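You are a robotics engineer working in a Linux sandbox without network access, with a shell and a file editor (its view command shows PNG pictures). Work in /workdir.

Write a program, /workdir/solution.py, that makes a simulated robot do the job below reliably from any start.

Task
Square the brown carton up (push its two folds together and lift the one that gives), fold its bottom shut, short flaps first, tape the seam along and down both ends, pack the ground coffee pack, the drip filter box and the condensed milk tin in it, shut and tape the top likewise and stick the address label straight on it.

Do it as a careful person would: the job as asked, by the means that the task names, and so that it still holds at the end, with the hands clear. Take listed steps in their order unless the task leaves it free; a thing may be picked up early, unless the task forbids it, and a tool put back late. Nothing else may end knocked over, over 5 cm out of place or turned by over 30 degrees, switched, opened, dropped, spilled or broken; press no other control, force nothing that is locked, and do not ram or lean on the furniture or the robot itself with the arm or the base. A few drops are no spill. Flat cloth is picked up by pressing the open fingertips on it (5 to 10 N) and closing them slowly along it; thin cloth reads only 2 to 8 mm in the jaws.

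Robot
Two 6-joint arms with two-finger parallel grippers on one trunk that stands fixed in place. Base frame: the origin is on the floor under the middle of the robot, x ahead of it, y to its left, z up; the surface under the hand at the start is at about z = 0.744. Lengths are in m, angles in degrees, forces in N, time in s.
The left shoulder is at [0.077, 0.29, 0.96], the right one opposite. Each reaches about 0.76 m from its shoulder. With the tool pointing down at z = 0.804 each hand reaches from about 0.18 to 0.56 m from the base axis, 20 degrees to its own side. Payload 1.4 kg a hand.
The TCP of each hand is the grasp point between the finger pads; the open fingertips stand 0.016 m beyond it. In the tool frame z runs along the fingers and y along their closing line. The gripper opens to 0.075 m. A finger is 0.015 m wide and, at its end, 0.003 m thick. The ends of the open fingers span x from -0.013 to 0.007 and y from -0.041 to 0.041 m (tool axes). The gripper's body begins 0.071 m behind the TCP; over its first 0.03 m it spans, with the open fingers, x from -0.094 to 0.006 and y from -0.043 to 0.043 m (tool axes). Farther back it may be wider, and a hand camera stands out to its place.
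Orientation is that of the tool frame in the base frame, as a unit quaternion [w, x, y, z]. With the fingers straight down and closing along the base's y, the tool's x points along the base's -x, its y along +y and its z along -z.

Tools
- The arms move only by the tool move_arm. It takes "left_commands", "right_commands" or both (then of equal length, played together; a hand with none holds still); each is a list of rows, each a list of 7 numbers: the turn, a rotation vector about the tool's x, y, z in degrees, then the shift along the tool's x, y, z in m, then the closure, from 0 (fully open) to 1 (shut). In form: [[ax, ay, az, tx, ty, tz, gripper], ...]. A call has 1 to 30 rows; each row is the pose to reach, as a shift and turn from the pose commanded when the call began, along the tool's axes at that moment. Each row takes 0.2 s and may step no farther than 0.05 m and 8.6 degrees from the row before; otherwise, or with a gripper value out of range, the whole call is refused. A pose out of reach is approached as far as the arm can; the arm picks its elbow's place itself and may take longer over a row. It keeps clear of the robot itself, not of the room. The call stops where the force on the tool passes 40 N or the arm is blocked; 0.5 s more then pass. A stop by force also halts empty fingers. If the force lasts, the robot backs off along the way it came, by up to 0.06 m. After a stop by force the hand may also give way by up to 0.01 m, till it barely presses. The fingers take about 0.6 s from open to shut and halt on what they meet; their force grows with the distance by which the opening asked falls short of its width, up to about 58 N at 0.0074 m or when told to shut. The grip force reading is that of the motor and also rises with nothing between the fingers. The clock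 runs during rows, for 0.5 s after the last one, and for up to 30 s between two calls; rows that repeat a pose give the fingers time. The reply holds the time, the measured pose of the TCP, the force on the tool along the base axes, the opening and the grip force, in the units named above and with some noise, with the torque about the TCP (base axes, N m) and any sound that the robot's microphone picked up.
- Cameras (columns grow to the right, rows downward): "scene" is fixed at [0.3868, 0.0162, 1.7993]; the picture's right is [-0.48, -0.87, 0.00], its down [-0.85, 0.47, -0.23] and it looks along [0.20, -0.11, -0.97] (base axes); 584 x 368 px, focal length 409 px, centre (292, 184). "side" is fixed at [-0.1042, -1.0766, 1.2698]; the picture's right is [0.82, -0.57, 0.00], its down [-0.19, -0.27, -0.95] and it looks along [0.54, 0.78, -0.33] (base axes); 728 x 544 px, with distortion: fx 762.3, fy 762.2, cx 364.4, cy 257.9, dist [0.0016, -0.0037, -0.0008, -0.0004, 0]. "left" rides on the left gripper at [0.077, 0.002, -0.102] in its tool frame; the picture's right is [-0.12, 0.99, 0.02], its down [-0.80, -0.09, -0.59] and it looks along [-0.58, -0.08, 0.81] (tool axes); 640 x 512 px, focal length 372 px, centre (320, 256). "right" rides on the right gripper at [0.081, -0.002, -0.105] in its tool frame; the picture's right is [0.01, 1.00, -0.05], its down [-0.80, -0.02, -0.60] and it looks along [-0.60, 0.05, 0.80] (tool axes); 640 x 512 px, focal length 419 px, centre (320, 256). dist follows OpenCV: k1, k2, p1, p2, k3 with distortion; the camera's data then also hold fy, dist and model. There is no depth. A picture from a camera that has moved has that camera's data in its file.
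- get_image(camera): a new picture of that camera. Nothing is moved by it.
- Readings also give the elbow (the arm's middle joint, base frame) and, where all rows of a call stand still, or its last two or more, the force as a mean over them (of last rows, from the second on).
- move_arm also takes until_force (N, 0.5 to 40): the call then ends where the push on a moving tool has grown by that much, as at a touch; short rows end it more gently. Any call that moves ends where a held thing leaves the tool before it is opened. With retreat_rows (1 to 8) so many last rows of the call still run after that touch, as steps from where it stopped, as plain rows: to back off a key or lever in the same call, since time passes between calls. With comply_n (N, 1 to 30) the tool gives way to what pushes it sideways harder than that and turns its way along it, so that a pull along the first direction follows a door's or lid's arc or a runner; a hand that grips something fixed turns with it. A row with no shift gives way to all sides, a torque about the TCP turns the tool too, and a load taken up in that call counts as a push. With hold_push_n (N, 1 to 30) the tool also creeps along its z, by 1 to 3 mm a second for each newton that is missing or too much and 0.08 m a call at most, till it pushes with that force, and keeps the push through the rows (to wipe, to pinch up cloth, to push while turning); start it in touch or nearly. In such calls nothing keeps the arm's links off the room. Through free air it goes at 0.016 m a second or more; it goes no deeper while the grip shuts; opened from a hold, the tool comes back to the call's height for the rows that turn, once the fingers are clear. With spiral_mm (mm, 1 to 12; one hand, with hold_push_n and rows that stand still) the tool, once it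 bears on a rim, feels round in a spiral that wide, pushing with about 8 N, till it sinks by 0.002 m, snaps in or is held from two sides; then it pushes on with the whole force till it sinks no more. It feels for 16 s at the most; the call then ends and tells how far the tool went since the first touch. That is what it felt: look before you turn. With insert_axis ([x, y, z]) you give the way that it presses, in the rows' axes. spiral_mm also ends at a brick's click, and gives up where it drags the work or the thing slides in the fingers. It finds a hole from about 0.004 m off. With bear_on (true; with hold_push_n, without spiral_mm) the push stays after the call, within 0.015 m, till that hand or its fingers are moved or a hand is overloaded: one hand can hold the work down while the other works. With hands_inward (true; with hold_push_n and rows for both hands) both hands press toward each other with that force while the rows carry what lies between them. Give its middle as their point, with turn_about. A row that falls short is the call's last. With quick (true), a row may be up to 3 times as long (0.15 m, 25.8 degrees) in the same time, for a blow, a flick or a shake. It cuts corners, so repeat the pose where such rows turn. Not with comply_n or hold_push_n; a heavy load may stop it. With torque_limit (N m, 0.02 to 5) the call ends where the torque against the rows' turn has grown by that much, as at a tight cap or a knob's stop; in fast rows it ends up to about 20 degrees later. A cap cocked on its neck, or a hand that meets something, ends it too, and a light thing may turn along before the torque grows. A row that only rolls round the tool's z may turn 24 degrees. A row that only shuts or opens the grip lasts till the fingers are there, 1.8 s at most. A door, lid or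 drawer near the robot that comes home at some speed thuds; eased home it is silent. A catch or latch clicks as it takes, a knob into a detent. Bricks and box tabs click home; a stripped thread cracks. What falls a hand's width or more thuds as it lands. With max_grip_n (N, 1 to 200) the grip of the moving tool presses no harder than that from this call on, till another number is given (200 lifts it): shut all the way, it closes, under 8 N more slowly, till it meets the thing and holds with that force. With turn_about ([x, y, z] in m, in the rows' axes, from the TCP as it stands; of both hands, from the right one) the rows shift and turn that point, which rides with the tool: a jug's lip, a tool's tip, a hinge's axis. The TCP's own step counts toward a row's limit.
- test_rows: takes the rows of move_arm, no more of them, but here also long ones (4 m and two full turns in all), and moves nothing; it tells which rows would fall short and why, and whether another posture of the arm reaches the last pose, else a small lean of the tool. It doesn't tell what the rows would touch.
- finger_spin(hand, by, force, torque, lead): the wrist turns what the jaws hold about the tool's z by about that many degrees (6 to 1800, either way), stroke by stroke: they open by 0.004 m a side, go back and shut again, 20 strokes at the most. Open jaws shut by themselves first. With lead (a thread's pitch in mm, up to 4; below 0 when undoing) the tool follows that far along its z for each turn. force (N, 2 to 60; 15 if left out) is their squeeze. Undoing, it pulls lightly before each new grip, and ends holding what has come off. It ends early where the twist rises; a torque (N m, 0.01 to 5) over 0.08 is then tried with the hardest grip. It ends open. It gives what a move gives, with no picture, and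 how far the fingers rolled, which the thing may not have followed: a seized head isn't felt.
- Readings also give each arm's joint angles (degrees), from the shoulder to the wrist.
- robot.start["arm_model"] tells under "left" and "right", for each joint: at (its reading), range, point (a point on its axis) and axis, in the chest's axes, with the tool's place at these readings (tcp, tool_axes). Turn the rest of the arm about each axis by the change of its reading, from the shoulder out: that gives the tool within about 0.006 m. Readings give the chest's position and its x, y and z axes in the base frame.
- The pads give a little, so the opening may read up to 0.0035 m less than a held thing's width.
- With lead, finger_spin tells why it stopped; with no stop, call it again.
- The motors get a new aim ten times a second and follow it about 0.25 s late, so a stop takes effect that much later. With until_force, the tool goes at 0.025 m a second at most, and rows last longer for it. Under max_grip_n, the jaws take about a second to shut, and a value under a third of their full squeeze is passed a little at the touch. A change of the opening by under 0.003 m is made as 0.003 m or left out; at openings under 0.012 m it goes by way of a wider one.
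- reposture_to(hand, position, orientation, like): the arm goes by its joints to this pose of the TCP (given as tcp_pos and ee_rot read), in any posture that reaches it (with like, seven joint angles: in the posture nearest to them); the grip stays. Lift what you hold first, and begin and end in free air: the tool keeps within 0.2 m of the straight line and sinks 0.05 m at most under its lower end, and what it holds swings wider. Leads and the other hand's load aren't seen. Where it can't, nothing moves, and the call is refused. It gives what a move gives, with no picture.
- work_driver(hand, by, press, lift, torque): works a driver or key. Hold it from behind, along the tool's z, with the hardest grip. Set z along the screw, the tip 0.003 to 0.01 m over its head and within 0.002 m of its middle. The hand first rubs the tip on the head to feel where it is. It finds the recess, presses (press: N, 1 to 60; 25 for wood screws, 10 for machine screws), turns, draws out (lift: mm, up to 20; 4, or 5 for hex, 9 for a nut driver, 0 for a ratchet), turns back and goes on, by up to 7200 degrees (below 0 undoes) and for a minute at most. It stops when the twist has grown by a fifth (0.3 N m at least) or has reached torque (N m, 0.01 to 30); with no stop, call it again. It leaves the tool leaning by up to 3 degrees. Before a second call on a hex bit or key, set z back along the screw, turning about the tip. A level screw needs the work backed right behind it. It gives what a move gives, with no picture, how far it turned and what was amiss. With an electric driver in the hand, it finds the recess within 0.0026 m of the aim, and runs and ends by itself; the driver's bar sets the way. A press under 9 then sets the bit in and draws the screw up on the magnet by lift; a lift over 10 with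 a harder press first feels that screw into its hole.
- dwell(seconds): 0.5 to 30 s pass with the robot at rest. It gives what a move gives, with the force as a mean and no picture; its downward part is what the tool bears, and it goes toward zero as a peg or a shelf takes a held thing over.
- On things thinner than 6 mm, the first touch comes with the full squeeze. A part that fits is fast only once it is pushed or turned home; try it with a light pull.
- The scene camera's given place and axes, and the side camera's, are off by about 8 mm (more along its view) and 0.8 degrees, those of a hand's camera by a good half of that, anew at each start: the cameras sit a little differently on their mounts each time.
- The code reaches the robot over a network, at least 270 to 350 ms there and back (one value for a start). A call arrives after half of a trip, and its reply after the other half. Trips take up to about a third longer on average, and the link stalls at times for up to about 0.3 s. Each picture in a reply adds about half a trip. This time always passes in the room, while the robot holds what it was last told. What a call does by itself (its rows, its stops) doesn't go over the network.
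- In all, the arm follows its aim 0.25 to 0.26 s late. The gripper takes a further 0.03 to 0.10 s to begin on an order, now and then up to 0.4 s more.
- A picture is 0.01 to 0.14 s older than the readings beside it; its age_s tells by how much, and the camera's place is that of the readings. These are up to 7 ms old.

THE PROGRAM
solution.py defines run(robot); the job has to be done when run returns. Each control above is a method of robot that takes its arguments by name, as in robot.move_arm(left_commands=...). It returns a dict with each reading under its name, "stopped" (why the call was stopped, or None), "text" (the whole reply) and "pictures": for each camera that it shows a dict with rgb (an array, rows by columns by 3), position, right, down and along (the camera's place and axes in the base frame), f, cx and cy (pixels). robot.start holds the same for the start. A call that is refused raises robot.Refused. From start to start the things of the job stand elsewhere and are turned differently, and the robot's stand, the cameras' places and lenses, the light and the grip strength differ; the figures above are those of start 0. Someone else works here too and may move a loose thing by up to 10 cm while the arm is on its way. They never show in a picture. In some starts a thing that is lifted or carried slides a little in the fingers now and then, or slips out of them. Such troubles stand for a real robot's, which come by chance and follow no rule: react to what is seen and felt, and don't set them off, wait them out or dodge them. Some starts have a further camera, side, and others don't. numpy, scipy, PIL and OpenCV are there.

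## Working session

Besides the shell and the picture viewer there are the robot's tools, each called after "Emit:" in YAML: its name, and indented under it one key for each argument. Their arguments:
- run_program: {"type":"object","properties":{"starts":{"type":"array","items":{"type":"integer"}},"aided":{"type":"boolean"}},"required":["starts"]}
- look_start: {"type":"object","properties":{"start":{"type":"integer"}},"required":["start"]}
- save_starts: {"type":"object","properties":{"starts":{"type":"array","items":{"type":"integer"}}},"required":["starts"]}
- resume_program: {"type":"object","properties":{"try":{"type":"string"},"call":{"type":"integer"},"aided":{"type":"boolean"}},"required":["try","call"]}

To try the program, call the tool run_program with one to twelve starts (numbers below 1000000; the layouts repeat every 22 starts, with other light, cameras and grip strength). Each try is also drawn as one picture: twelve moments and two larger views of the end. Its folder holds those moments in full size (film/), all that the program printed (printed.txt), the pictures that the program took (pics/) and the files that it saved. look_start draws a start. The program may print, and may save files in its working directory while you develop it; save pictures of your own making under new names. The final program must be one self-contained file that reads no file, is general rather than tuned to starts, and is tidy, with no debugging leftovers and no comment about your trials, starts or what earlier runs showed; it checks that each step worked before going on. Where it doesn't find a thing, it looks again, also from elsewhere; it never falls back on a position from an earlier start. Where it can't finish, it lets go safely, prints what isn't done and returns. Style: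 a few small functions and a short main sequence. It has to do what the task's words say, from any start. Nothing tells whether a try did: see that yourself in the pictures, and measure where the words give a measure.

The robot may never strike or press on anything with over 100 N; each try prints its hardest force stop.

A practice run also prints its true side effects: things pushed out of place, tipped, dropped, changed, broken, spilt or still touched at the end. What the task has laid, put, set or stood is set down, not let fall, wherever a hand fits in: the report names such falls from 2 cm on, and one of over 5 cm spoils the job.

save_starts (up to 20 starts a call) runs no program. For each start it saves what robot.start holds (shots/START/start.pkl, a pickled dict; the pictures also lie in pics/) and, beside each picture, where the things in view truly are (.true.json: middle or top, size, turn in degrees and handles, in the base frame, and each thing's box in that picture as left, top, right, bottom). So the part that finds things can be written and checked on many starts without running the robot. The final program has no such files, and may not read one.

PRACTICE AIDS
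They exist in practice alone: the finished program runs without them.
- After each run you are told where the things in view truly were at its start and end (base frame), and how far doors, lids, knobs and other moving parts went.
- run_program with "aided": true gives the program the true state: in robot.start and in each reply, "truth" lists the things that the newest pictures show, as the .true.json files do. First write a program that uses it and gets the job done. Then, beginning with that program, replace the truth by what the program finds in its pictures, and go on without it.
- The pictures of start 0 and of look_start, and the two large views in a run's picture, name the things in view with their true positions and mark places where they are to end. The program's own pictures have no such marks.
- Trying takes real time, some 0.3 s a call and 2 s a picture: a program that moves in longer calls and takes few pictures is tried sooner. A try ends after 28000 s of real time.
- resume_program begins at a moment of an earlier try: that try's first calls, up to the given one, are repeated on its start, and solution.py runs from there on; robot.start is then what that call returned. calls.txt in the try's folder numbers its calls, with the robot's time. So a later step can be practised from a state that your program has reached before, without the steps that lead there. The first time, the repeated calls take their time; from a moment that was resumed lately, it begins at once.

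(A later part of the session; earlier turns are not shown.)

```bash
cd /workdir; cat src/a_*.py src/b_*.py
```

```text
"""Erects a flat carton, tapes its bottom, packs it, tapes its top and labels it."""
from collections import namedtuple
from contextlib import contextmanager, suppress
from itertools import cycle

import cv2
import numpy as np
from scipy import ndimage
from scipy.optimize import least_squares, minimize
from scipy.spatial.transform import Rotation

# ---------------------------------------------------------------- geometry

X, Y, Z = np.eye(3)
DOWN = np.diag([-1.0, 1.0, -1.0])


class Failed(Exception):
    """A step could not be done."""


class Stopped(Failed):
    """A move or a grip did not go as planned; the step may be tried again."""


def expect(condition, trouble):
    if not condition:
        raise Stopped(trouble)


def unit(v):
    return np.asarray(v, float) / np.linalg.norm(v)


def turn(vector):
    """Rotation matrix of a rotation vector in degrees."""
    return cv2.Rodrigues(np.radians(np.asarray(vector, float)))[0]


def turn_of(matrix):
    """Rotation vector, in degrees, of a rotation matrix."""
    return Rotation.from_matrix(matrix).as_rotvec(degrees=True)


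def heading(v):
    return np.degrees(np.arctan2(v[1], v[0]))


def wrap(angle, period=360):
    return (angle + period / 2) % period - period / 2


def axes(z, x):
    """Orientation with the given z axis and its x axis as near to x as can be."""
    z = unit(z)
    x = unit(x - z * (z @ x))
    return np.stack([x, np.cross(z, x), z], 1)


class Pose:
    """A rigid placement; `@` chains placements, a call maps points."""

    def __init__(self, p=(0, 0, 0), R=np.eye(3)):
        self.p, self.R = np.array(p, float), np.array(R, float)

    def __matmul__(self, other):
        return Pose(self(other.p), self.R @ other.R)

    def __call__(self, points):
        return np.asarray(points, float) @ self.R.T + self.p

    def __add__(self, shift):
        return Pose(self.p + shift, self.R)

    def __sub__(self, shift):
        return Pose(self.p - shift, self.R)

    def inverse(self):
        return Pose(-self.p @ self.R, self.R.T)

    def toward(self, other, share):
        return Pose(self.p + share * (other.p - self.p), self.R @ turn(share * turn_of(self.R.T @ other.R)))

    def distance(self, other):
        """Metres and degrees between two poses."""
        return np.linalg.norm(other.p - self.p), np.linalg.norm(turn_of(self.R.T @ other.R))

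    def nudged(self, x):
        """Shifted by x[:3] millimetres and turned by x[3:] degrees along its own axes."""
        return self @ Pose(x[:3] / 1000, turn(x[3:6]))


def level(x, y, z, yaw):
    return Pose((x, y, z), turn(yaw * Z))


def placing(local, point, R):
    """The pose with orientation R that puts its own point `local` on `point`."""
    return Pose(point - R @ local, R)


def box_corners(x, y, z):
    return np.array([(a, b, c) for a in x for b in y for c in z], float)


def filled(corners, count):
    """Points along all lines between these corners."""
    return np.linspace(corners[:, None], corners, count).reshape(-1, 3)


# ---------------------------------------------------------------- arms

JOINT_LOW = np.array([-148, -88, 27, -88, 2, -118])
JOINT_HIGH = np.array([173, 118, 175, 88, 178, 118])
UPPER_ARM, FOREARM, WRIST = 0.264, np.array([0.245, 0, 0.06]), 0.074
HAND = np.array([0.044, 0, 0.1663])
STIFFNESS = np.array([160, 220, 190, 17, 15, 10])
FRICTION = np.array([0.08, 0.2, 0.2, 0.6, 0.8, 0.85])
OPENING, TIP = 0.075, 0.016
OPEN, SHUT = 0.0, 1.0


class Arm:
    """One arm. Poses are true ones: `error` maps them to and from what the motors read."""

    load = (0.0, np.zeros(3))  # weight of what is held, and its place in the tool's frame
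    origin = None  # where it took what it holds
    busy = False  # whether it holds the carton
    wanted = lead = np.zeros(6)  # the last joint angles asked for, and how far they were led against friction

    def __init__(self, robot, side):
        self.robot, self.side = robot, side
        self.sign = 1 if side == "right" else -1
        self.shoulder = np.array([0.06, -0.3 * self.sign, 0.96])
        self.error = np.zeros(17)  # joint offsets 6, sag 2, shift 3, camera mount 6
        self.note(robot.start)
        self.command = self.aim = self.reading
        self.home = self.joints(self.reading)
        self.grip = OPEN
        self.mount = self.reading.inverse() @ Picture(robot.start["pictures"][side]).pose

    def note(self, reply):
        w, *xyz = reply[self.side + "_ee_rot"]
        self.reading = Pose(reply[self.side + "_tcp_pos"], Rotation.from_quat([*xyz, w]).as_matrix())
        self.force = np.array(reply[self.side + "_wrist_force"])
        self.posture = reply.get(self.side + "_joint angles")
        self.gap = reply[self.side + "_finger_gap"]

    def chain(self, q):
        """Tool pose, joint places and joint axes at joint angles q."""
        s = self.sign
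        R = turn(s * q[0] * Z)
        across, shoulder = R[:, 1], self.shoulder + 0.02 * R[:, 0]
        R = R @ turn(q[1] * Y)
        elbow = shoulder + UPPER_ARM * R[:, 2]
        R = R @ turn((q[2] - 90) * Y)
        pitch = elbow + R @ FOREARM
        R = R @ turn(q[3] * Y)
        wrist, yaw_axis = pitch + WRIST * R[:, 0], -s * R[:, 2]
        R = R @ turn(s * (90 - q[4]) * Z) @ turn(s * q[5] * X) @ turn(90 * Y)
        return (Pose(wrist + R @ HAND, R), np.array([self.shoulder, shoulder, elbow, pitch, wrist, wrist]),
                np.array([s * Z, across, across, across, yaw_axis, s * R[:, 2]]))

    def joints(self, pose):
        """Joint angles for a tool pose; beyond reach they leave their ranges."""
        wrist = pose(-HAND) - self.shoulder
        swing = heading(wrist)
        M = turn(-swing * Z) @ pose.R @ turn(-90 * Y)
        pitch = np.arctan2(-M[2, 0], M[0, 0])
        out, up = np.hypot(*wrist[:2]) - 0.02 - WRIST * np.cos(pitch), wrist[2] + WRIST * np.sin(pitch)
        fore = np.linalg.norm(FOREARM)
        cosine = (out ** 2 + up ** 2 - UPPER_ARM ** 2 - fore ** 2) / (2 * UPPER_ARM * fore)
        bend = np.arccos(np.clip(cosine, -1, 1)) - max(cosine - 1, 0)
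        lean = np.arctan2(out, up) - np.arctan2(fore * np.sin(bend), UPPER_ARM + fore * np.cos(bend))
        elbow = bend + np.arctan2(FOREARM[2], FOREARM[0])
        return np.degrees([np.radians(self.sign * swing), lean, elbow, pitch + np.pi / 2 - lean - elbow,
                           np.pi / 2 - self.sign * np.arcsin(np.clip(M[1, 0], -1, 1)),
                           self.sign * np.arctan2(-M[1, 2], M[1, 1])])

    def true_pose(self, q):
        """Where the tool is when the motors read q."""
        pose, places, directions = self.chain(q)
        centres = np.array([(places[1] + places[2]) / 2, (places[2] + places[3]) / 2,
                            places[4] - 0.05 * self.sign * directions[4], places[4] + 0.066 * pose.R[:, 2]])
        borne = np.triu(np.ones((4, 4))) * [14.4, 9.6, 4.6, 8.8]
        levers = borne @ centres - borne.sum(1)[:, None] * places[1:5]
        torques = levers[:, 0] * directions[1:5, 1] - levers[:, 1] * directions[1:5, 0]
        bent = q + self.error[:6] + np.r_[0, self.error[6:8].repeat(2) * torques, 0]
        shift = self.error[8:11] / 1000
        jacobian = np.r_[np.cross(directions, pose.p - places).T, directions.T]
        effort = np.degrees(np.linalg.norm(np.linalg.solve(jacobian + 1e-9 * np.eye(6), np.r_[shift, 0, 0, 0])))
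        return self.chain(bent)[0] + shift * (14 / max(effort, 14)) ** 2

    def solve(self, pose):
        """Motor angles that bring the tool to a true pose; beyond reach, its place counts more than its turn."""
        def misfit(q):
            reached = self.true_pose(q)
            return np.r_[1000 * (reached(TIP * Z) - pose(TIP * Z)), turn_of(pose.R.T @ reached.R) / 2]

        wanted = self.joints(pose)
        q = wanted.clip(JOINT_LOW, JOINT_HIGH)
        for _ in range(4):
            q = np.clip(q + wanted - self.joints(self.true_pose(q)), JOINT_LOW, JOINT_HIGH)
        if np.abs(misfit(q)).max() > 0.7:
            q = least_squares(misfit, q, bounds=(JOINT_LOW, JOINT_HIGH), method="dogbox", max_nfev=8).x
        return q

    def margin(self, *poses):
        """Degrees left, over these poses, to the nearest joint limit."""
        q = np.array([self.joints(pose - self.error[8:11] / 1000) for pose in poses]) - self.error[:6]
        return min((q - JOINT_LOW).min(), (JOINT_HIGH - q).min())

    def eased(self, pose):
        """The pose, leant away from the shoulder as far as is needed to reach it."""
        hinge = np.cross(unit((pose.p - self.shoulder) * [1, 1, 0]), Z)
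        return max((Pose(pose.p, turn(lean * hinge) @ pose.R) for lean in range(0, 50, 3)),
                   key=lambda leant: min(self.margin(leant), 6))

    @property
    def pose(self):
        return self.true_pose(self.joints(self.reading))

    def swing(self, q, count=5):
        """Poses along a straight line in joint space from the present aim to q."""
        start = self.joints(self.command)
        return [self.true_pose(start + (q - start) * (k + 1) / count) for k in range(count)]

    def facing(self, point):
        """Joint angles, with the hand drawn back, at which its camera sees a point."""
        off = point - self.shoulder
        slope = np.degrees(np.arctan2(np.hypot(*off[:2]) - 0.05, 0.21 - off[2]))
        swing = np.clip(self.sign * heading(off), -70 if self.sign > 0 else 2, 45)
        return np.array([swing, -32, 106, np.clip(126 - slope, 55, 84), 90, 0])

    def camera_pose(self, picture):
        """True pose of the hand camera that took this picture."""
        q = self.joints(picture.told @ self.mount.inverse())
        return (self.true_pose(q) @ self.mount).nudged(self.error[11:])

    def look(self):
        picture = Picture(self.robot.get_image(camera=self.side)["pictures"][self.side])
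        picture.pose = self.camera_pose(picture)
        return picture

    def go(self, *steps, **options):
        move({self: steps}, **options)

    def fly(self, pose, *steps, **options):
        fly({self: (pose, *steps)}, **options)

    def jaws(self, closure, **options):
        """Shuts or opens the fingers and waits till they have come to rest."""
        self.go(closure, closure, **options)
        for _ in range(4):
            before = self.gap
            if abs(before - OPENING * (1 - closure)) < 0.004:
                break
            self.go(closure)
            if abs(self.gap - before) < 0.0015:
                break

    def bend(self, q, force, point):
        """Degrees that the soft joints have to be led by to press with a force at a point of the tool."""
        pose, places, directions = self.chain(q)
        return np.degrees(np.cross(directions, pose(point) - places) @ force / STIFFNESS)

    def pressing(self, pose, force, point=TIP * Z):
        """The aim that presses with this force when the tool is held at `pose`."""
        q = self.solve(pose)
        return self.true_pose(q + self.bend(q, force, point))

    def order(self, pose):
        """The pose to command next for a true one, the load and the joints' friction allowed for."""
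        q = self.solve(pose)
        self.wanted, self.lead = q, np.clip(self.lead + 2 * (q - self.wanted), -FRICTION, FRICTION)
        weight, point = self.load
        return self.chain(np.clip(q + self.lead + self.bend(q, weight * Z, point), JOINT_LOW, JOINT_HIGH))[0]

    def resync(self):
        """In free air: makes the robot's commanded pose agree with ours again after stops have shifted it."""
        off = self.joints(self.reading) - self.wanted
        if (np.abs(off) > 0.5 + 1.3 * FRICTION + 0.1 * self.load[0]).any():
            *xyz, w = Rotation.from_matrix(self.command.R).as_quat().tolist()
            with suppress(self.robot.Refused):
                self.note(self.robot.reposture_to(hand=self.side, position=self.command.p.tolist(),
                                                  orientation=[w, *xyz], like=self.posture))

    def settle(self, pose):
        """Goes to a pose in free air and returns the shift that makes up for the joints falling short of it."""
        shift = np.zeros(3)
        for _ in range(3):
            self.go(pose + shift, self.grip)
            short = pose.p - self.pose.p
            if not 0.002 < np.linalg.norm(short) < 0.02:
                break
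            shift += 0.7 * short
        return shift


def plan_rows(ways, speed, spin):
    """Splits the arms' steps (poses, or closures of the grip) into rows of equal number."""
    now = {arm: (arm.aim, arm.grip) for arm in ways}
    rows = []
    for index in range(max(map(len, ways.values()))):
        goal, count = dict(now), 1
        for arm, steps in ways.items():
            step = steps[index] if index < len(steps) else now[arm][0]
            if isinstance(step, Pose):
                goal[arm] = (step, now[arm][1])
                metres, degrees = now[arm][0].distance(step)
                count = max(count, int(np.ceil(max(metres / speed, degrees / spin) / 0.2 - 1e-6)))
            else:
                goal[arm] = (now[arm][0], step)
        rows += [{arm: (now[arm][0].toward(goal[arm][0], (k + 1) / count), goal[arm][1]) for arm in ways}
                 for k in range(count)]
        now = goal
    return rows


def move(ways, speed=0.18, spin=36, **options):
    """Moves arms through their steps together."""
    rows = plan_rows(ways, speed, spin)
    for first in range(0, len(rows), 30):
        batch, commands, ends = rows[first:first + 30], {}, {}
        for arm in ways:
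            commands[arm.side + "_commands"], ends[arm] = [], arm.command
            for row in batch:
                wanted = arm.order(row[arm][0])
                metres, degrees = ends[arm].distance(wanted)
                ends[arm] = ends[arm].toward(wanted, 1 / max(1, metres / 0.049, degrees / 8.4))
                step = arm.command.inverse() @ ends[arm]
                commands[arm.side + "_commands"].append(np.r_[turn_of(step.R), step.p, row[arm][1]].tolist())
        reply = arm.robot.move_arm(**commands, **options)
        short = "out of reach" in reply["text"]
        for arm in arm.pair:
            arm.note(reply)
            if arm in ways:
                arm.command, (arm.aim, arm.grip) = ends[arm], batch[-1][arm]
            if reply["stopped"] or short and arm in ways:
                arm.command, arm.aim = arm.reading, arm.pose
            if arm in ways and "left the tool" in reply["text"]:
                arm.origin, arm.load = None, Arm.load
        expect(not reply["stopped"] and not short, reply["stopped"] or "a pose was out of reach")


def fly(ways, **options):
    """Like move, but each arm goes to its first pose, in free air, by the shortest way of its joints."""
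    move({arm: [*arm.swing(arm.solve(steps[0]))[:-1], *steps] for arm, steps in ways.items()}, **options)
    for arm in ways:
        arm.resync()
```

```bash
cd /workdir; cat src/h_*.py src/i_*.py
```

```text
# ---------------------------------------------------------------- picking and placing

HOVER = Pose(-0.045 * Z)


def best_of(candidates, *merits):
    """The candidate whose lowest merit is highest, and that merit; cheap merits come first."""
    best, highest = None, -np.inf
    for lowest, candidate in sorted(((merits[0](entry), entry) for entry in candidates), key=lambda pair: -pair[0]):
        for merit in merits[1:]:
            if lowest > highest:
                lowest = min(lowest, merit(candidate))
        if lowest > highest:
            best, highest = candidate, lowest
    return best, highest


def places(xs, ys, z, yaws):
    return [level(x, y, z, yaw) for x in np.arange(*xs) for y in np.arange(*ys) for yaw in range(*yaws)]


def reach_merit(cell, arm, *poses):
    """Above 0 where the arm can take these poses, clear of the trunk and the leaflet; 1 with room to spare."""
    reach = arm.margin(*poses) / 12 - 0.2
    if reach < 0:
        return reach
    return min(reach, clearance(np.concatenate([arm_beads(arm, pose) for pose in poses]), cell.fixtures) / 0.02 - 1.6, 1)


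def grip_merit(cell, arm, pose, obstacles):
    """Above 0 where the open hand can come down to this pose; 1 where it has room and reach to spare."""
    reach = reach_merit(cell, arm, pose, pose @ HOVER)
    return reach if reach < 0 else min(reach, clearance(pose(HAND_POINTS), obstacles) / 0.015 - 0.2)


def pick(cell, arm, name, shape, pose, grip, force):
    """Takes hold of a thing after a last look from close by; returns the thing's pose."""
    arm.fly(arm.eased(pose @ grip + 0.2 * Z), OPEN, arm.eased(pose @ grip @ HOVER + 0.06 * Z))
    shift = arm.settle(pose @ grip @ HOVER)
    picture = cell.look(arm)
    depth = picture.pose.inverse()(pose.p)[2]
    picture.hidden |= picture.cover([thing.corners() for thing in cell.obstacles(name) if picture.pose.inverse()(thing.pose.p)[2] < depth])
    seen, _, quality = match([picture], shape, [[pose]])
    CLOSE(pose, seen, quality)
    if quality < 0.3 or (seen @ grip).distance(pose @ grip)[0] > 0.02:
        missed, cell.missed, seen = cell.missed, pose, pose
        expect(missed.distance(pose)[0] < 0.01, f"the {name} has been moved")
    elif seen.distance(pose)[1] > 10:
        seen = pose + ((seen @ grip).p - (pose @ grip).p)
    arm.go(seen @ grip @ Pose(-0.04 * Z) + shift, seen @ grip + shift, speed=0.05)
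    arm.jaws(SHUT, max_grip_n=force)
    expect(0.012 < arm.gap < 0.07, "the grip missed")
    arm.origin = arm.aim
    return seen


def let_go(arm):
    arm.origin, arm.load = None, Arm.load
    arm.jaws(OPEN)
    arm.go(arm.eased(arm.aim @ HOVER), arm.eased(arm.aim @ HOVER + 0.12 * Z))


def lift(arm, rise):
    arm.go(*[arm.eased(arm.aim + share * rise * Z) for share in (0.2, 0.6, 1)], speed=0.1)


def set_down(arm, pose, over):
    """Carries what the arm holds to a tool pose, passing that high over it."""
    lift(arm, max(pose.p[2] + over - arm.aim.p[2], 0))
    arm.fly(arm.eased(pose + over * Z), speed=0.13)
    arm.go(arm.eased(pose + 0.025 * Z), speed=0.1)
    arm.go(pose, speed=0.04)
    let_go(arm)


def retreat(cell):
    """Has the idle hands put back what they hold and rise clear."""
    for arm in cell.idle[::-1] * 2:
        with suppress(Stopped):
            if arm.origin:
                set_down(arm, arm.origin, 0.21)
            elif arm.aim.p[2] < cell.table + 0.26:
                let_go(arm)


def insist(step, cell, *args, tries=7):
    """Repeats a step till it tells that it is done, drawing back whenever it is stopped."""
    reason = "it did not work"
    for _ in range(tries):
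        try:
            if done := step(cell, *args):
                return done
        except Stopped as stop:
            reason = stop
            NOTE("STOPPED", step.__name__, stop)
            retreat(cell)
    raise Failed(reason)


def top_grips(thing, leans, offsets=(0,)):
    """Ways to hold a thing by its top, in its own frame, for each lean along and across the jaws."""
    spins = [spin for spin in range(0, 360, 30 if thing.is_round else 90)
             if thing.is_round or thing.half[1 - spin % 180 // 90] < max(0.033, thing.half[:2].min() + 0.002)]
    return [Pose(turn(spin * Z) @ [off, 0, thing.half[2] - 0.007], turn(spin * Z) @ turn(across * X) @ turn(along * Y) @ DOWN)
            for off in offsets for spin in spins for along, across in leans]


def pick_goods(cell, arm, name, grip):
    thing = cell.things[name]
    parts = [(colour, corners - thing.half * Z, weight)
             for colour, corners, weight in goods_shape(GOODS[name].colour)(*2 * thing.half)]
    pick(cell, arm, name, lambda: parts, thing.pose, grip, GOODS[name].grip)


def plan_shift(cell, name, wish):
    """An arm, its grip and a free place of high `wish` to which it can bring one of the goods."""
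    thing, obstacles = cell.things[name], cell.obstacles(name)
    foot = thing.pose.inverse()(thing.foot())

    def merit(place):
        points = place(foot)
        room = min(cell.inboard(points).min() / 0.035 - 0.2, cell.room(points).min() / 0.03 - 1,
                   clearance(points, obstacles) / 0.02 - 0.5)
        return min(room, wish(place)) if room > 0 else room

    free = places((0.26, 0.7, 0.025), (-0.3, 0.3, 0.025), thing.pose.p[2], (0, 180, 20))
    free = sorted(((merit(place), place) for place in free), key=lambda pair: -pair[0])[:60]
    free += [(merit, place @ level(0, 0, 0, 180)) for merit, place in free]
    leans = [(along, across) for along in (0, 12, -12, 24, -24, 36, -36) for across in (0, 8, -8, 16, -16)]
    best = (0, None, None, None)
    for arm in cell.arms:
        for grip in top_grips(thing, leans, (0, 0.025, -0.025) if thing.half.max() > 0.045 else (0,)):
            upright = grip.R[2, 2] ** 2 * (1 - 2 * abs(grip.R[2, 1])) * (1 - 15 * np.hypot(*grip.p[:2]))
            first = grip_merit(cell, arm, thing.pose @ grip, obstacles)
            for merit, place in free:
                if min(first, merit) * upright > best[0]:
                    merit = min(first, merit, grip_merit(cell, arm, place @ grip, obstacles)) * upright
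                    best = max(best, (merit, arm, grip, place), key=lambda entry: entry[0])
    return best[1:]


def shift_goods(cell, name, wish):
    """Tries to move one of the goods to a place of high `wish`; tells whether there was a way to."""
    arm, grip, place = plan_shift(cell, name, wish)
    if arm:
        pick_goods(cell, arm, name, grip)
        set_down(arm, place @ grip, 0.1)
    return bool(arm)


def gun_grip(way, lean=22):
    """The hand on the gun's handle, its camera toward the nose (1) or away from it (-1)."""
    return Pose((-0.2, 0.032, -0.004), axes(turn(-lean * Y) @ -Z, way * X))


GUN_GRIPS = [gun_grip(way, lean) for lean in (22, 10, 34) for way in (1, -1)]


def carrying_grip(cell, gun, goal):
    """The grip that serves best at two poses of the gun, and its merit."""
    return best_of(GUN_GRIPS, lambda grip: min(grip_merit(cell, cell.right, pose @ grip, cell.obstacles("gun")) for pose in (gun, goal)))


def take_gun(cell, gun, grip):
    """Grips the gun with the right hand; returns the hand's pose in the gun's frame."""
    arm = cell.right
    held = pick(cell, arm, "gun", gun_shape, gun, grip, 200).inverse() @ arm.pose
    held.p[1] = grip.p[1]
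    arm.load = (5.6, held.inverse()([-0.1, 0.05, 0]))
    return held


def bring_gun(cell, station):
    """Lays the gun at one of its stations; returns its pose once it is seen to lie there."""
    gun, goal = find_gun(cell), cell.stations[station]
    metres, degrees = GUN.at(gun).pose.distance(GUN.at(goal).pose)
    if metres < 0.022 and degrees < 10:
        return gun
    set_down(cell.right, goal @ take_gun(cell, gun, carrying_grip(cell, gun, goal)[0]), 0.06)
    return None


def plan_gun_rest(cell, gun, zones):
    """A place out of the zones, if possible its own, at which the gun can be taken for taping."""
    foot, middle = GUN.foot(), GUN.at(gun).pose
    foot = foot[(foot[:, 0] > -0.17) | (np.abs(foot[:, 1] - 0.032) < 0.02)]

    def room(place):
        points = place(foot)
        metres, degrees = middle.distance(GUN.at(place).pose)
        return min(cell.inboard(points).min() / 0.03, cell.room(points).min() / 0.03 - 0.3,
                   clearance(points, zones + cell.fixtures) / 0.04, 1 if place is gun else 0.8 - metres - degrees / 900)

    rests = places((0, 0.62, 0.025), (-0.8, -0.38, 0.025), gun.p[2], (-180, 180, 10))
    return best_of([gun] + [place @ GUN.pose.inverse() for place in rests], room,
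                   lambda place: grip_merit(cell, cell.right, place @ GUN_GRIPS[0], cell.fixtures + zones),
                   lambda place: carrying_grip(cell, gun, place)[1])


# ---------------------------------------------------------------- erecting and turning the carton
# The erected carton's frame lies in the middle of the opening that is worked on: x to the right along the seam.

POINT = np.array([-0.003, 0, TIP])
LYING = Pose((0, -0.0505, 0.077), turn(90 * X))  # the carton on a long wall, mouth to the robot
# Where both arms reach best for each step: x, y and yaw.
STATIONS = {"fold bottom": (0.44, -0.19, -72), "tape bottom": (0.43, -0.21, -49), "tip": (0.44, -0.15, -88),
            "pack": (0.41, -0.27, -62), "fold top": (0.45, -0.27, -72), "tape top": (0.43, -0.25, -52)}
SQUARING_HANDS = Thing(Pose((0.075, 0.02, 0.04)), (0.56, 0.12, 0.08))
FOOTPRINT = Thing(Pose(0.09 * Z), (0.224, 0.154, 0.18))


def plan_stations(cell):
    """The carton's foot for each step, drawn back a little where the feeder or the leaflet stands near."""
    for name, (x, y, yaw) in STATIONS.items():
        for back in np.arange(0, 0.041, 0.005):
            cell.stations[name] = level(x, y, cell.table, yaw) - back * cell.edge.R[:, 0]
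            foot = FOOTPRINT.at(cell.stations[name]).foot()
            if clearance(foot, [cell.things["feeder"], *cell.fixtures]) > (0.055 if name == "tip" else 0.025):
                break
    return [FOOTPRINT.at(cell.stations[name]) for name in STATIONS] + [FOOTPRINT.at(cell.stations["tip"] + 0.04 * X)]


def prop(flat):
    """The left fingertips on the table against the fold that stays down."""
    return flat @ placing(POINT, np.array([-0.123, 0, 0.002]), axes(0.5 * X - Z, -Y))


def lever(flat, angle, out=0.0):
    """The right fingertips on the fold that lifts, with its wall raised by an angle."""
    return flat @ placing(POINT, [0.114 + out, 0, 0.0037] + turn(-angle * Y) @ X * 0.15, axes(-0.5 * X - Z, -Y))


def raising(cell, lying, goal, depth):
    """The left hand's poses as it stands the lying carton up by its upper flap, and their reach."""
    def way(slant, along):
        for share in np.linspace(0, 1, 11):
            box = lying.toward(goal, share)
            box += (cell.table - box(box_corners((0,), (-0.077, 0.077), (-depth, FLAP)))[:, 2].min() + min(share, 0.2) / 10) * Z
            yield box @ HINGE["back"] @ Pose((along, 0, 0.051), turn(18 * (1 - share) * X) @ axes((-slant, 0, -1), X))

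    return best_of([list(way(*hold)) for hold in ((0.78, 0.01), (1.15, 0.02), (1.5, 0.03), (0.5, 0.01))],
                   lambda poses: reach_merit(cell, cell.left, poses[0] @ Pose(-0.06 * Z), *poses[::2]))


def squaring_zones(cell, flat):
    """What the flat carton sweeps on its way to this pose, as it is squared there and as it is stood up."""
    lying, upright = Thing(Pose((-0.02, 0, 0.07)), (0.3, 0.254, 0.14)), cell.stations["fold bottom"]
    return ([Thing(cell.carton.toward(flat, share) @ FLAT.pose, 1.8 * FLAT.half) for share in (0.33, 0.67)]
            + [FLAT.at(flat), SQUARING_HANDS.at(flat), lying.at(flat), FOOTPRINT.at(flat.toward(upright, 0.5))])


def plan_squaring(cell):
    """A pose for the flat carton that both hands reach and that has few things in its way."""
    feet, upright = {name: thing.foot() for name, thing in cell.things.items()}, cell.stations["fold bottom"] + LONG * Z
    outline = FLAT.foot()

    def handy(flat):
        return 1 - 5 * np.linalg.norm(flat.p[:2] - [0.41, -0.1]) - abs(heading(flat.R[:, 0]) + 88) / 80

    def room(flat):
        return min(handy(flat), cell.inboard(flat([[-0.14, 0, 0], [-0.11, -0.05, 0], [0.29, 0, 0]])).min() / 0.03,
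                   clearance(flat(outline), cell.fixtures) / 0.015)

    def unhindered(flat):
        zones = squaring_zones(cell, flat)
        in_the_way = sum(clearance(feet[name], zones) < 0.008 for name in GOODS)
        return min(handy(flat) / (1 + in_the_way), *(clearance(feet[name], zones) / 0.02 for name in ("feeder", "gun")))

    return best_of(places((0.33, 0.5, 0.02), (-0.24, 0.03, 0.02), cell.table, (-120, -60, 8)), room,
                   lambda flat: reach_merit(cell, cell.left, prop(flat)),
                   lambda flat: reach_merit(cell, cell.right, lever(flat, 0, 0.02), lever(flat, 90, -0.02), lever(flat, 135, -0.03)),
                   unhindered, lambda flat: raising(cell, flat @ Pose(-0.04 * X) @ LYING, upright, LONG)[1])


def drag_flat(cell, goal):
    """Slides the flat carton under the fingertips of both hands; tells whether it lies at the goal."""
    locate_carton(cell, flat_shape)
    start, spots = cell.carton, {cell.left: np.array([-0.08, 0.025, 0.011]), cell.right: np.array([0.18, 0, 0.014])}
    metres, degrees = start.distance(goal)
    if metres < 0.016 and degrees < 5:
        return True

    def touch(arm, flat, lift=0.0, press=0, pull=0):
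        point, way = flat(spots[arm] + lift * Z), goal(spots[arm]) - start(spots[arm])
        off = point - arm.shoulder
        lean, spin = (np.interp(np.hypot(*off[:2]), (0.17, 0.3, 0.49), by) for by in ((-5, -5, 24), (-70, 0, 0)))
        leant = arm.eased(Pose(point, turn(heading(off) * Z) @ turn((18 * arm.sign, -lean, 0)) @ DOWN @ turn(spin * Z)))
        return arm.pressing(placing(POINT, point, leant.R), pull * way / max(np.linalg.norm(way), 0.03) - press * Z)

    fly({arm: [touch(arm, start, 0.14), SHUT, touch(arm, start, 0.03)] for arm in cell.arms})
    expect_unmoved(cell, flat_shape)
    move({arm: [touch(arm, start), touch(arm, start, 0, 8)] for arm in cell.arms}, speed=0.04)
    move({arm: [touch(arm, start.toward(goal, share), 0, 8, 4) for share in np.linspace(0, 1, 6)] for arm in cell.arms},
         speed=0.06, spin=20)
    cell.carton = start.toward(goal, 0.85)
    move({arm: [touch(arm, goal, 0.02), touch(arm, goal, 0.15)] for arm in cell.arms})
    return False


def square_up(cell, heights):
    """Pushes the folds together and lifts the one that gives; tells whether the carton lies open."""
    (left, right), flat = cell.arms, cell.carton
    if find_carton(cell, carton_shape(LONG), flat @ Pose(-0.025 * X) @ LYING):
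        return True
    locate_carton(cell, flat_shape)
    flat, along = cell.carton, cell.carton.R[:, 0]
    stop, beside = prop(flat), lever(flat, 0, 0.014) - 0.002 * Z
    fly({left: [left.eased(stop + 0.13 * Z), SHUT, stop + 0.03 * Z], right: [right.eased(beside + 0.13 * Z), SHUT, beside + 0.03 * Z]})
    expect_unmoved(cell, flat_shape)
    move({left: [stop, left.pressing(stop, -12 * Z)], right: [beside, right.pressing(beside, -5 * Z)]}, speed=0.03)
    stop, push = left.pose, lever(flat, 0, -0.02)
    push.p[2] = right.pose.p[2] + next(heights)
    right.go(push + 0.034 * along + 0.002 * Z, push + 0.03 * along, push, speed=0.02)
    move({left: [left.pressing(stop, 12 * along - 10 * Z)], right: [right.pressing(push, -20 * along)]}, speed=0.03)
    SNAP('q')
    if span(cell) > 0.345:
        raise_walls(cell, flat + ((right.pose(POINT) - flat.p) @ along - 0.258) * along, stop)
    else:
        move({left: [stop], right: [push + 0.03 * along + 0.01 * Z]}, speed=0.06)
    move({arm: [arm.eased(arm.aim + 0.12 * Z)] for arm in cell.arms if arm.aim.p[2] < 1})
    return False


def span(cell):
    return np.linalg.norm(cell.right.pose(POINT) - cell.left.pose(POINT))


def raise_walls(cell, flat, stop):
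    """Lifts the fold and, if the carton opens, bends the walls so far that they spring back to square."""
    left, right = cell.arms

    def arc(*steps):
        move({left: [left.pressing(stop, force / 2 * flat.R[:, 0] - 10 * Z) for _, force in steps],
              right: [right.pressing(lever(flat, angle), force * unit(flat(-0.11 * X) - lever(flat, angle)(POINT)))
                      for angle, force in steps]}, speed=0.05)

    arc((12, 24), (25, 18), (40, 7))
    NOTE("span", span(cell))
    if span(cell) > 0.365:
        arc((20, 7), (0, 7), (0, -4))
        return
    arc((55, 2), (70, 0), (85, 0))
    right.go(right.pressing(lever(flat, 88), -6 * Z), speed=0.03)
    left.go(stop, stop + 0.03 * Z - 0.005 * flat.R[:, 0], left.eased(stop + 0.2 * Z - 0.07 * flat.R[:, 0]))
    cell.park(left)
    right.go(*[right.pressing(lever(flat, angle), -4 * Z) for angle in (95, 105, 115, 125, 135, *[143] * 8)], speed=0.05)
    SNAP('r')
    right.go(*[right.pressing(lever(flat, angle), -Z) for angle in (135, 125, 115, 105, 95, 90)],
             lever(flat, 90) + 0.04 * Z, speed=0.05)


def pinch(arm, pose, force):
    arm.go(pose, speed=0.08)
    arm.jaws(SHUT, max_grip_n=force)
    expect(0.0008 < arm.gap < 0.012, "the fingers missed the flap")


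def stand_up(cell, station, depth):
    """Stands the lying carton up at a station, mouth upward; tells whether it stands."""
    left, goal, shape = cell.left, cell.stations[station] + depth * Z, carton_shape(depth)
    locate_carton(cell, shape, cell.carton, goal)
    if cell.carton.R[2, 2] > 0.9:
        return True
    (first, *way), merit = raising(cell, cell.carton, goal, depth)
    NOTE("raising", merit)
    left.fly(first @ Pose(-0.06 * Z) + 0.06 * Z, OPEN, first @ Pose(-0.06 * Z))
    expect_unmoved(cell, shape)
    pinch(left, first, 40)
    left.go(*way, speed=0.1, spin=25)
    left.go(way[-1] - 0.02 * Z, speed=0.04)
    left.jaws(0.3)
    left.go(left.aim @ Pose(-0.08 * Z))
    return False


def clasp(cell, foot, *steps):
    """Both hands' poses at the carton's end walls for steps of (y, z, distance off the wall, force)."""
    tilts = {cell.left: axes((0.4, -0.7, -0.6), -Z), cell.right: axes((0.2, 0.85, -0.72), -Z)}
    return {arm: [arm.pressing(placing(POINT, foot((arm.sign * (0.1158 + off), y, z)), tilts[arm]), -force * arm.sign * foot.R[:, 0])
                  for y, z, off, force in steps] for arm in cell.arms}


def slide(cell, goal, y, z, shape):
    """Takes the standing carton between the fingertips and slides its foot to a goal."""
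    foot = level(*cell.carton.p[:2], cell.table, heading(cell.carton.R[:, 0]))
    fly({arm: [arm.eased(poses[0]), SHUT, poses[1]] for arm, poses in clasp(cell, foot, (y, z + 0.09, 0.05, 0), (y, z, 0.03, 0)).items()})
    expect_unmoved(cell, shape)
    move(clasp(cell, foot, (y, z, 0, 0), (y, z, 0, 9)), speed=0.05)
    ways = [clasp(cell, foot.toward(goal, share), (y, z + 0.006 * share, 0, 9)) for share in np.linspace(0, 1, 6)]
    move({arm: [way[arm][0] for way in ways] for arm in cell.arms}, speed=0.06)
    cell.carton = goal @ foot.inverse() @ cell.carton


def tip_over(cell):
    """Lays the carton, which stands on its open flaps, down with its mouth to the robot; tells whether it lies."""
    foot, shape = cell.stations["tip"], carton_shape(SHORT)
    inverted = level(*cell.carton.p[:2], cell.table + FLAP, heading(cell.carton.R[:, 0])) @ Pose(R=turn(180 * X))
    locate_carton(cell, shape, inverted, foot @ Pose(0.024 * Y) @ LYING)
    if cell.carton.R[2, 2] > -0.9:
        return True
    slide(cell, foot, -0.045, 0.127, shape)
    SNAP('t')
    move(clasp(cell, foot, (-0.02, 0.17, 0, 9), (-0.01, 0.192, 0, 9), (0.02, 0.15, 0, 9), (0.045, 0.122, 0, 9)), speed=0.04)
    SNAP('u')
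    move(clasp(cell, foot, (0.045, 0.122, 0, 0), (0.045, 0.125, 0.03, 0), (0, 0.22, 0.05, 0)), speed=0.09)
    return False
```

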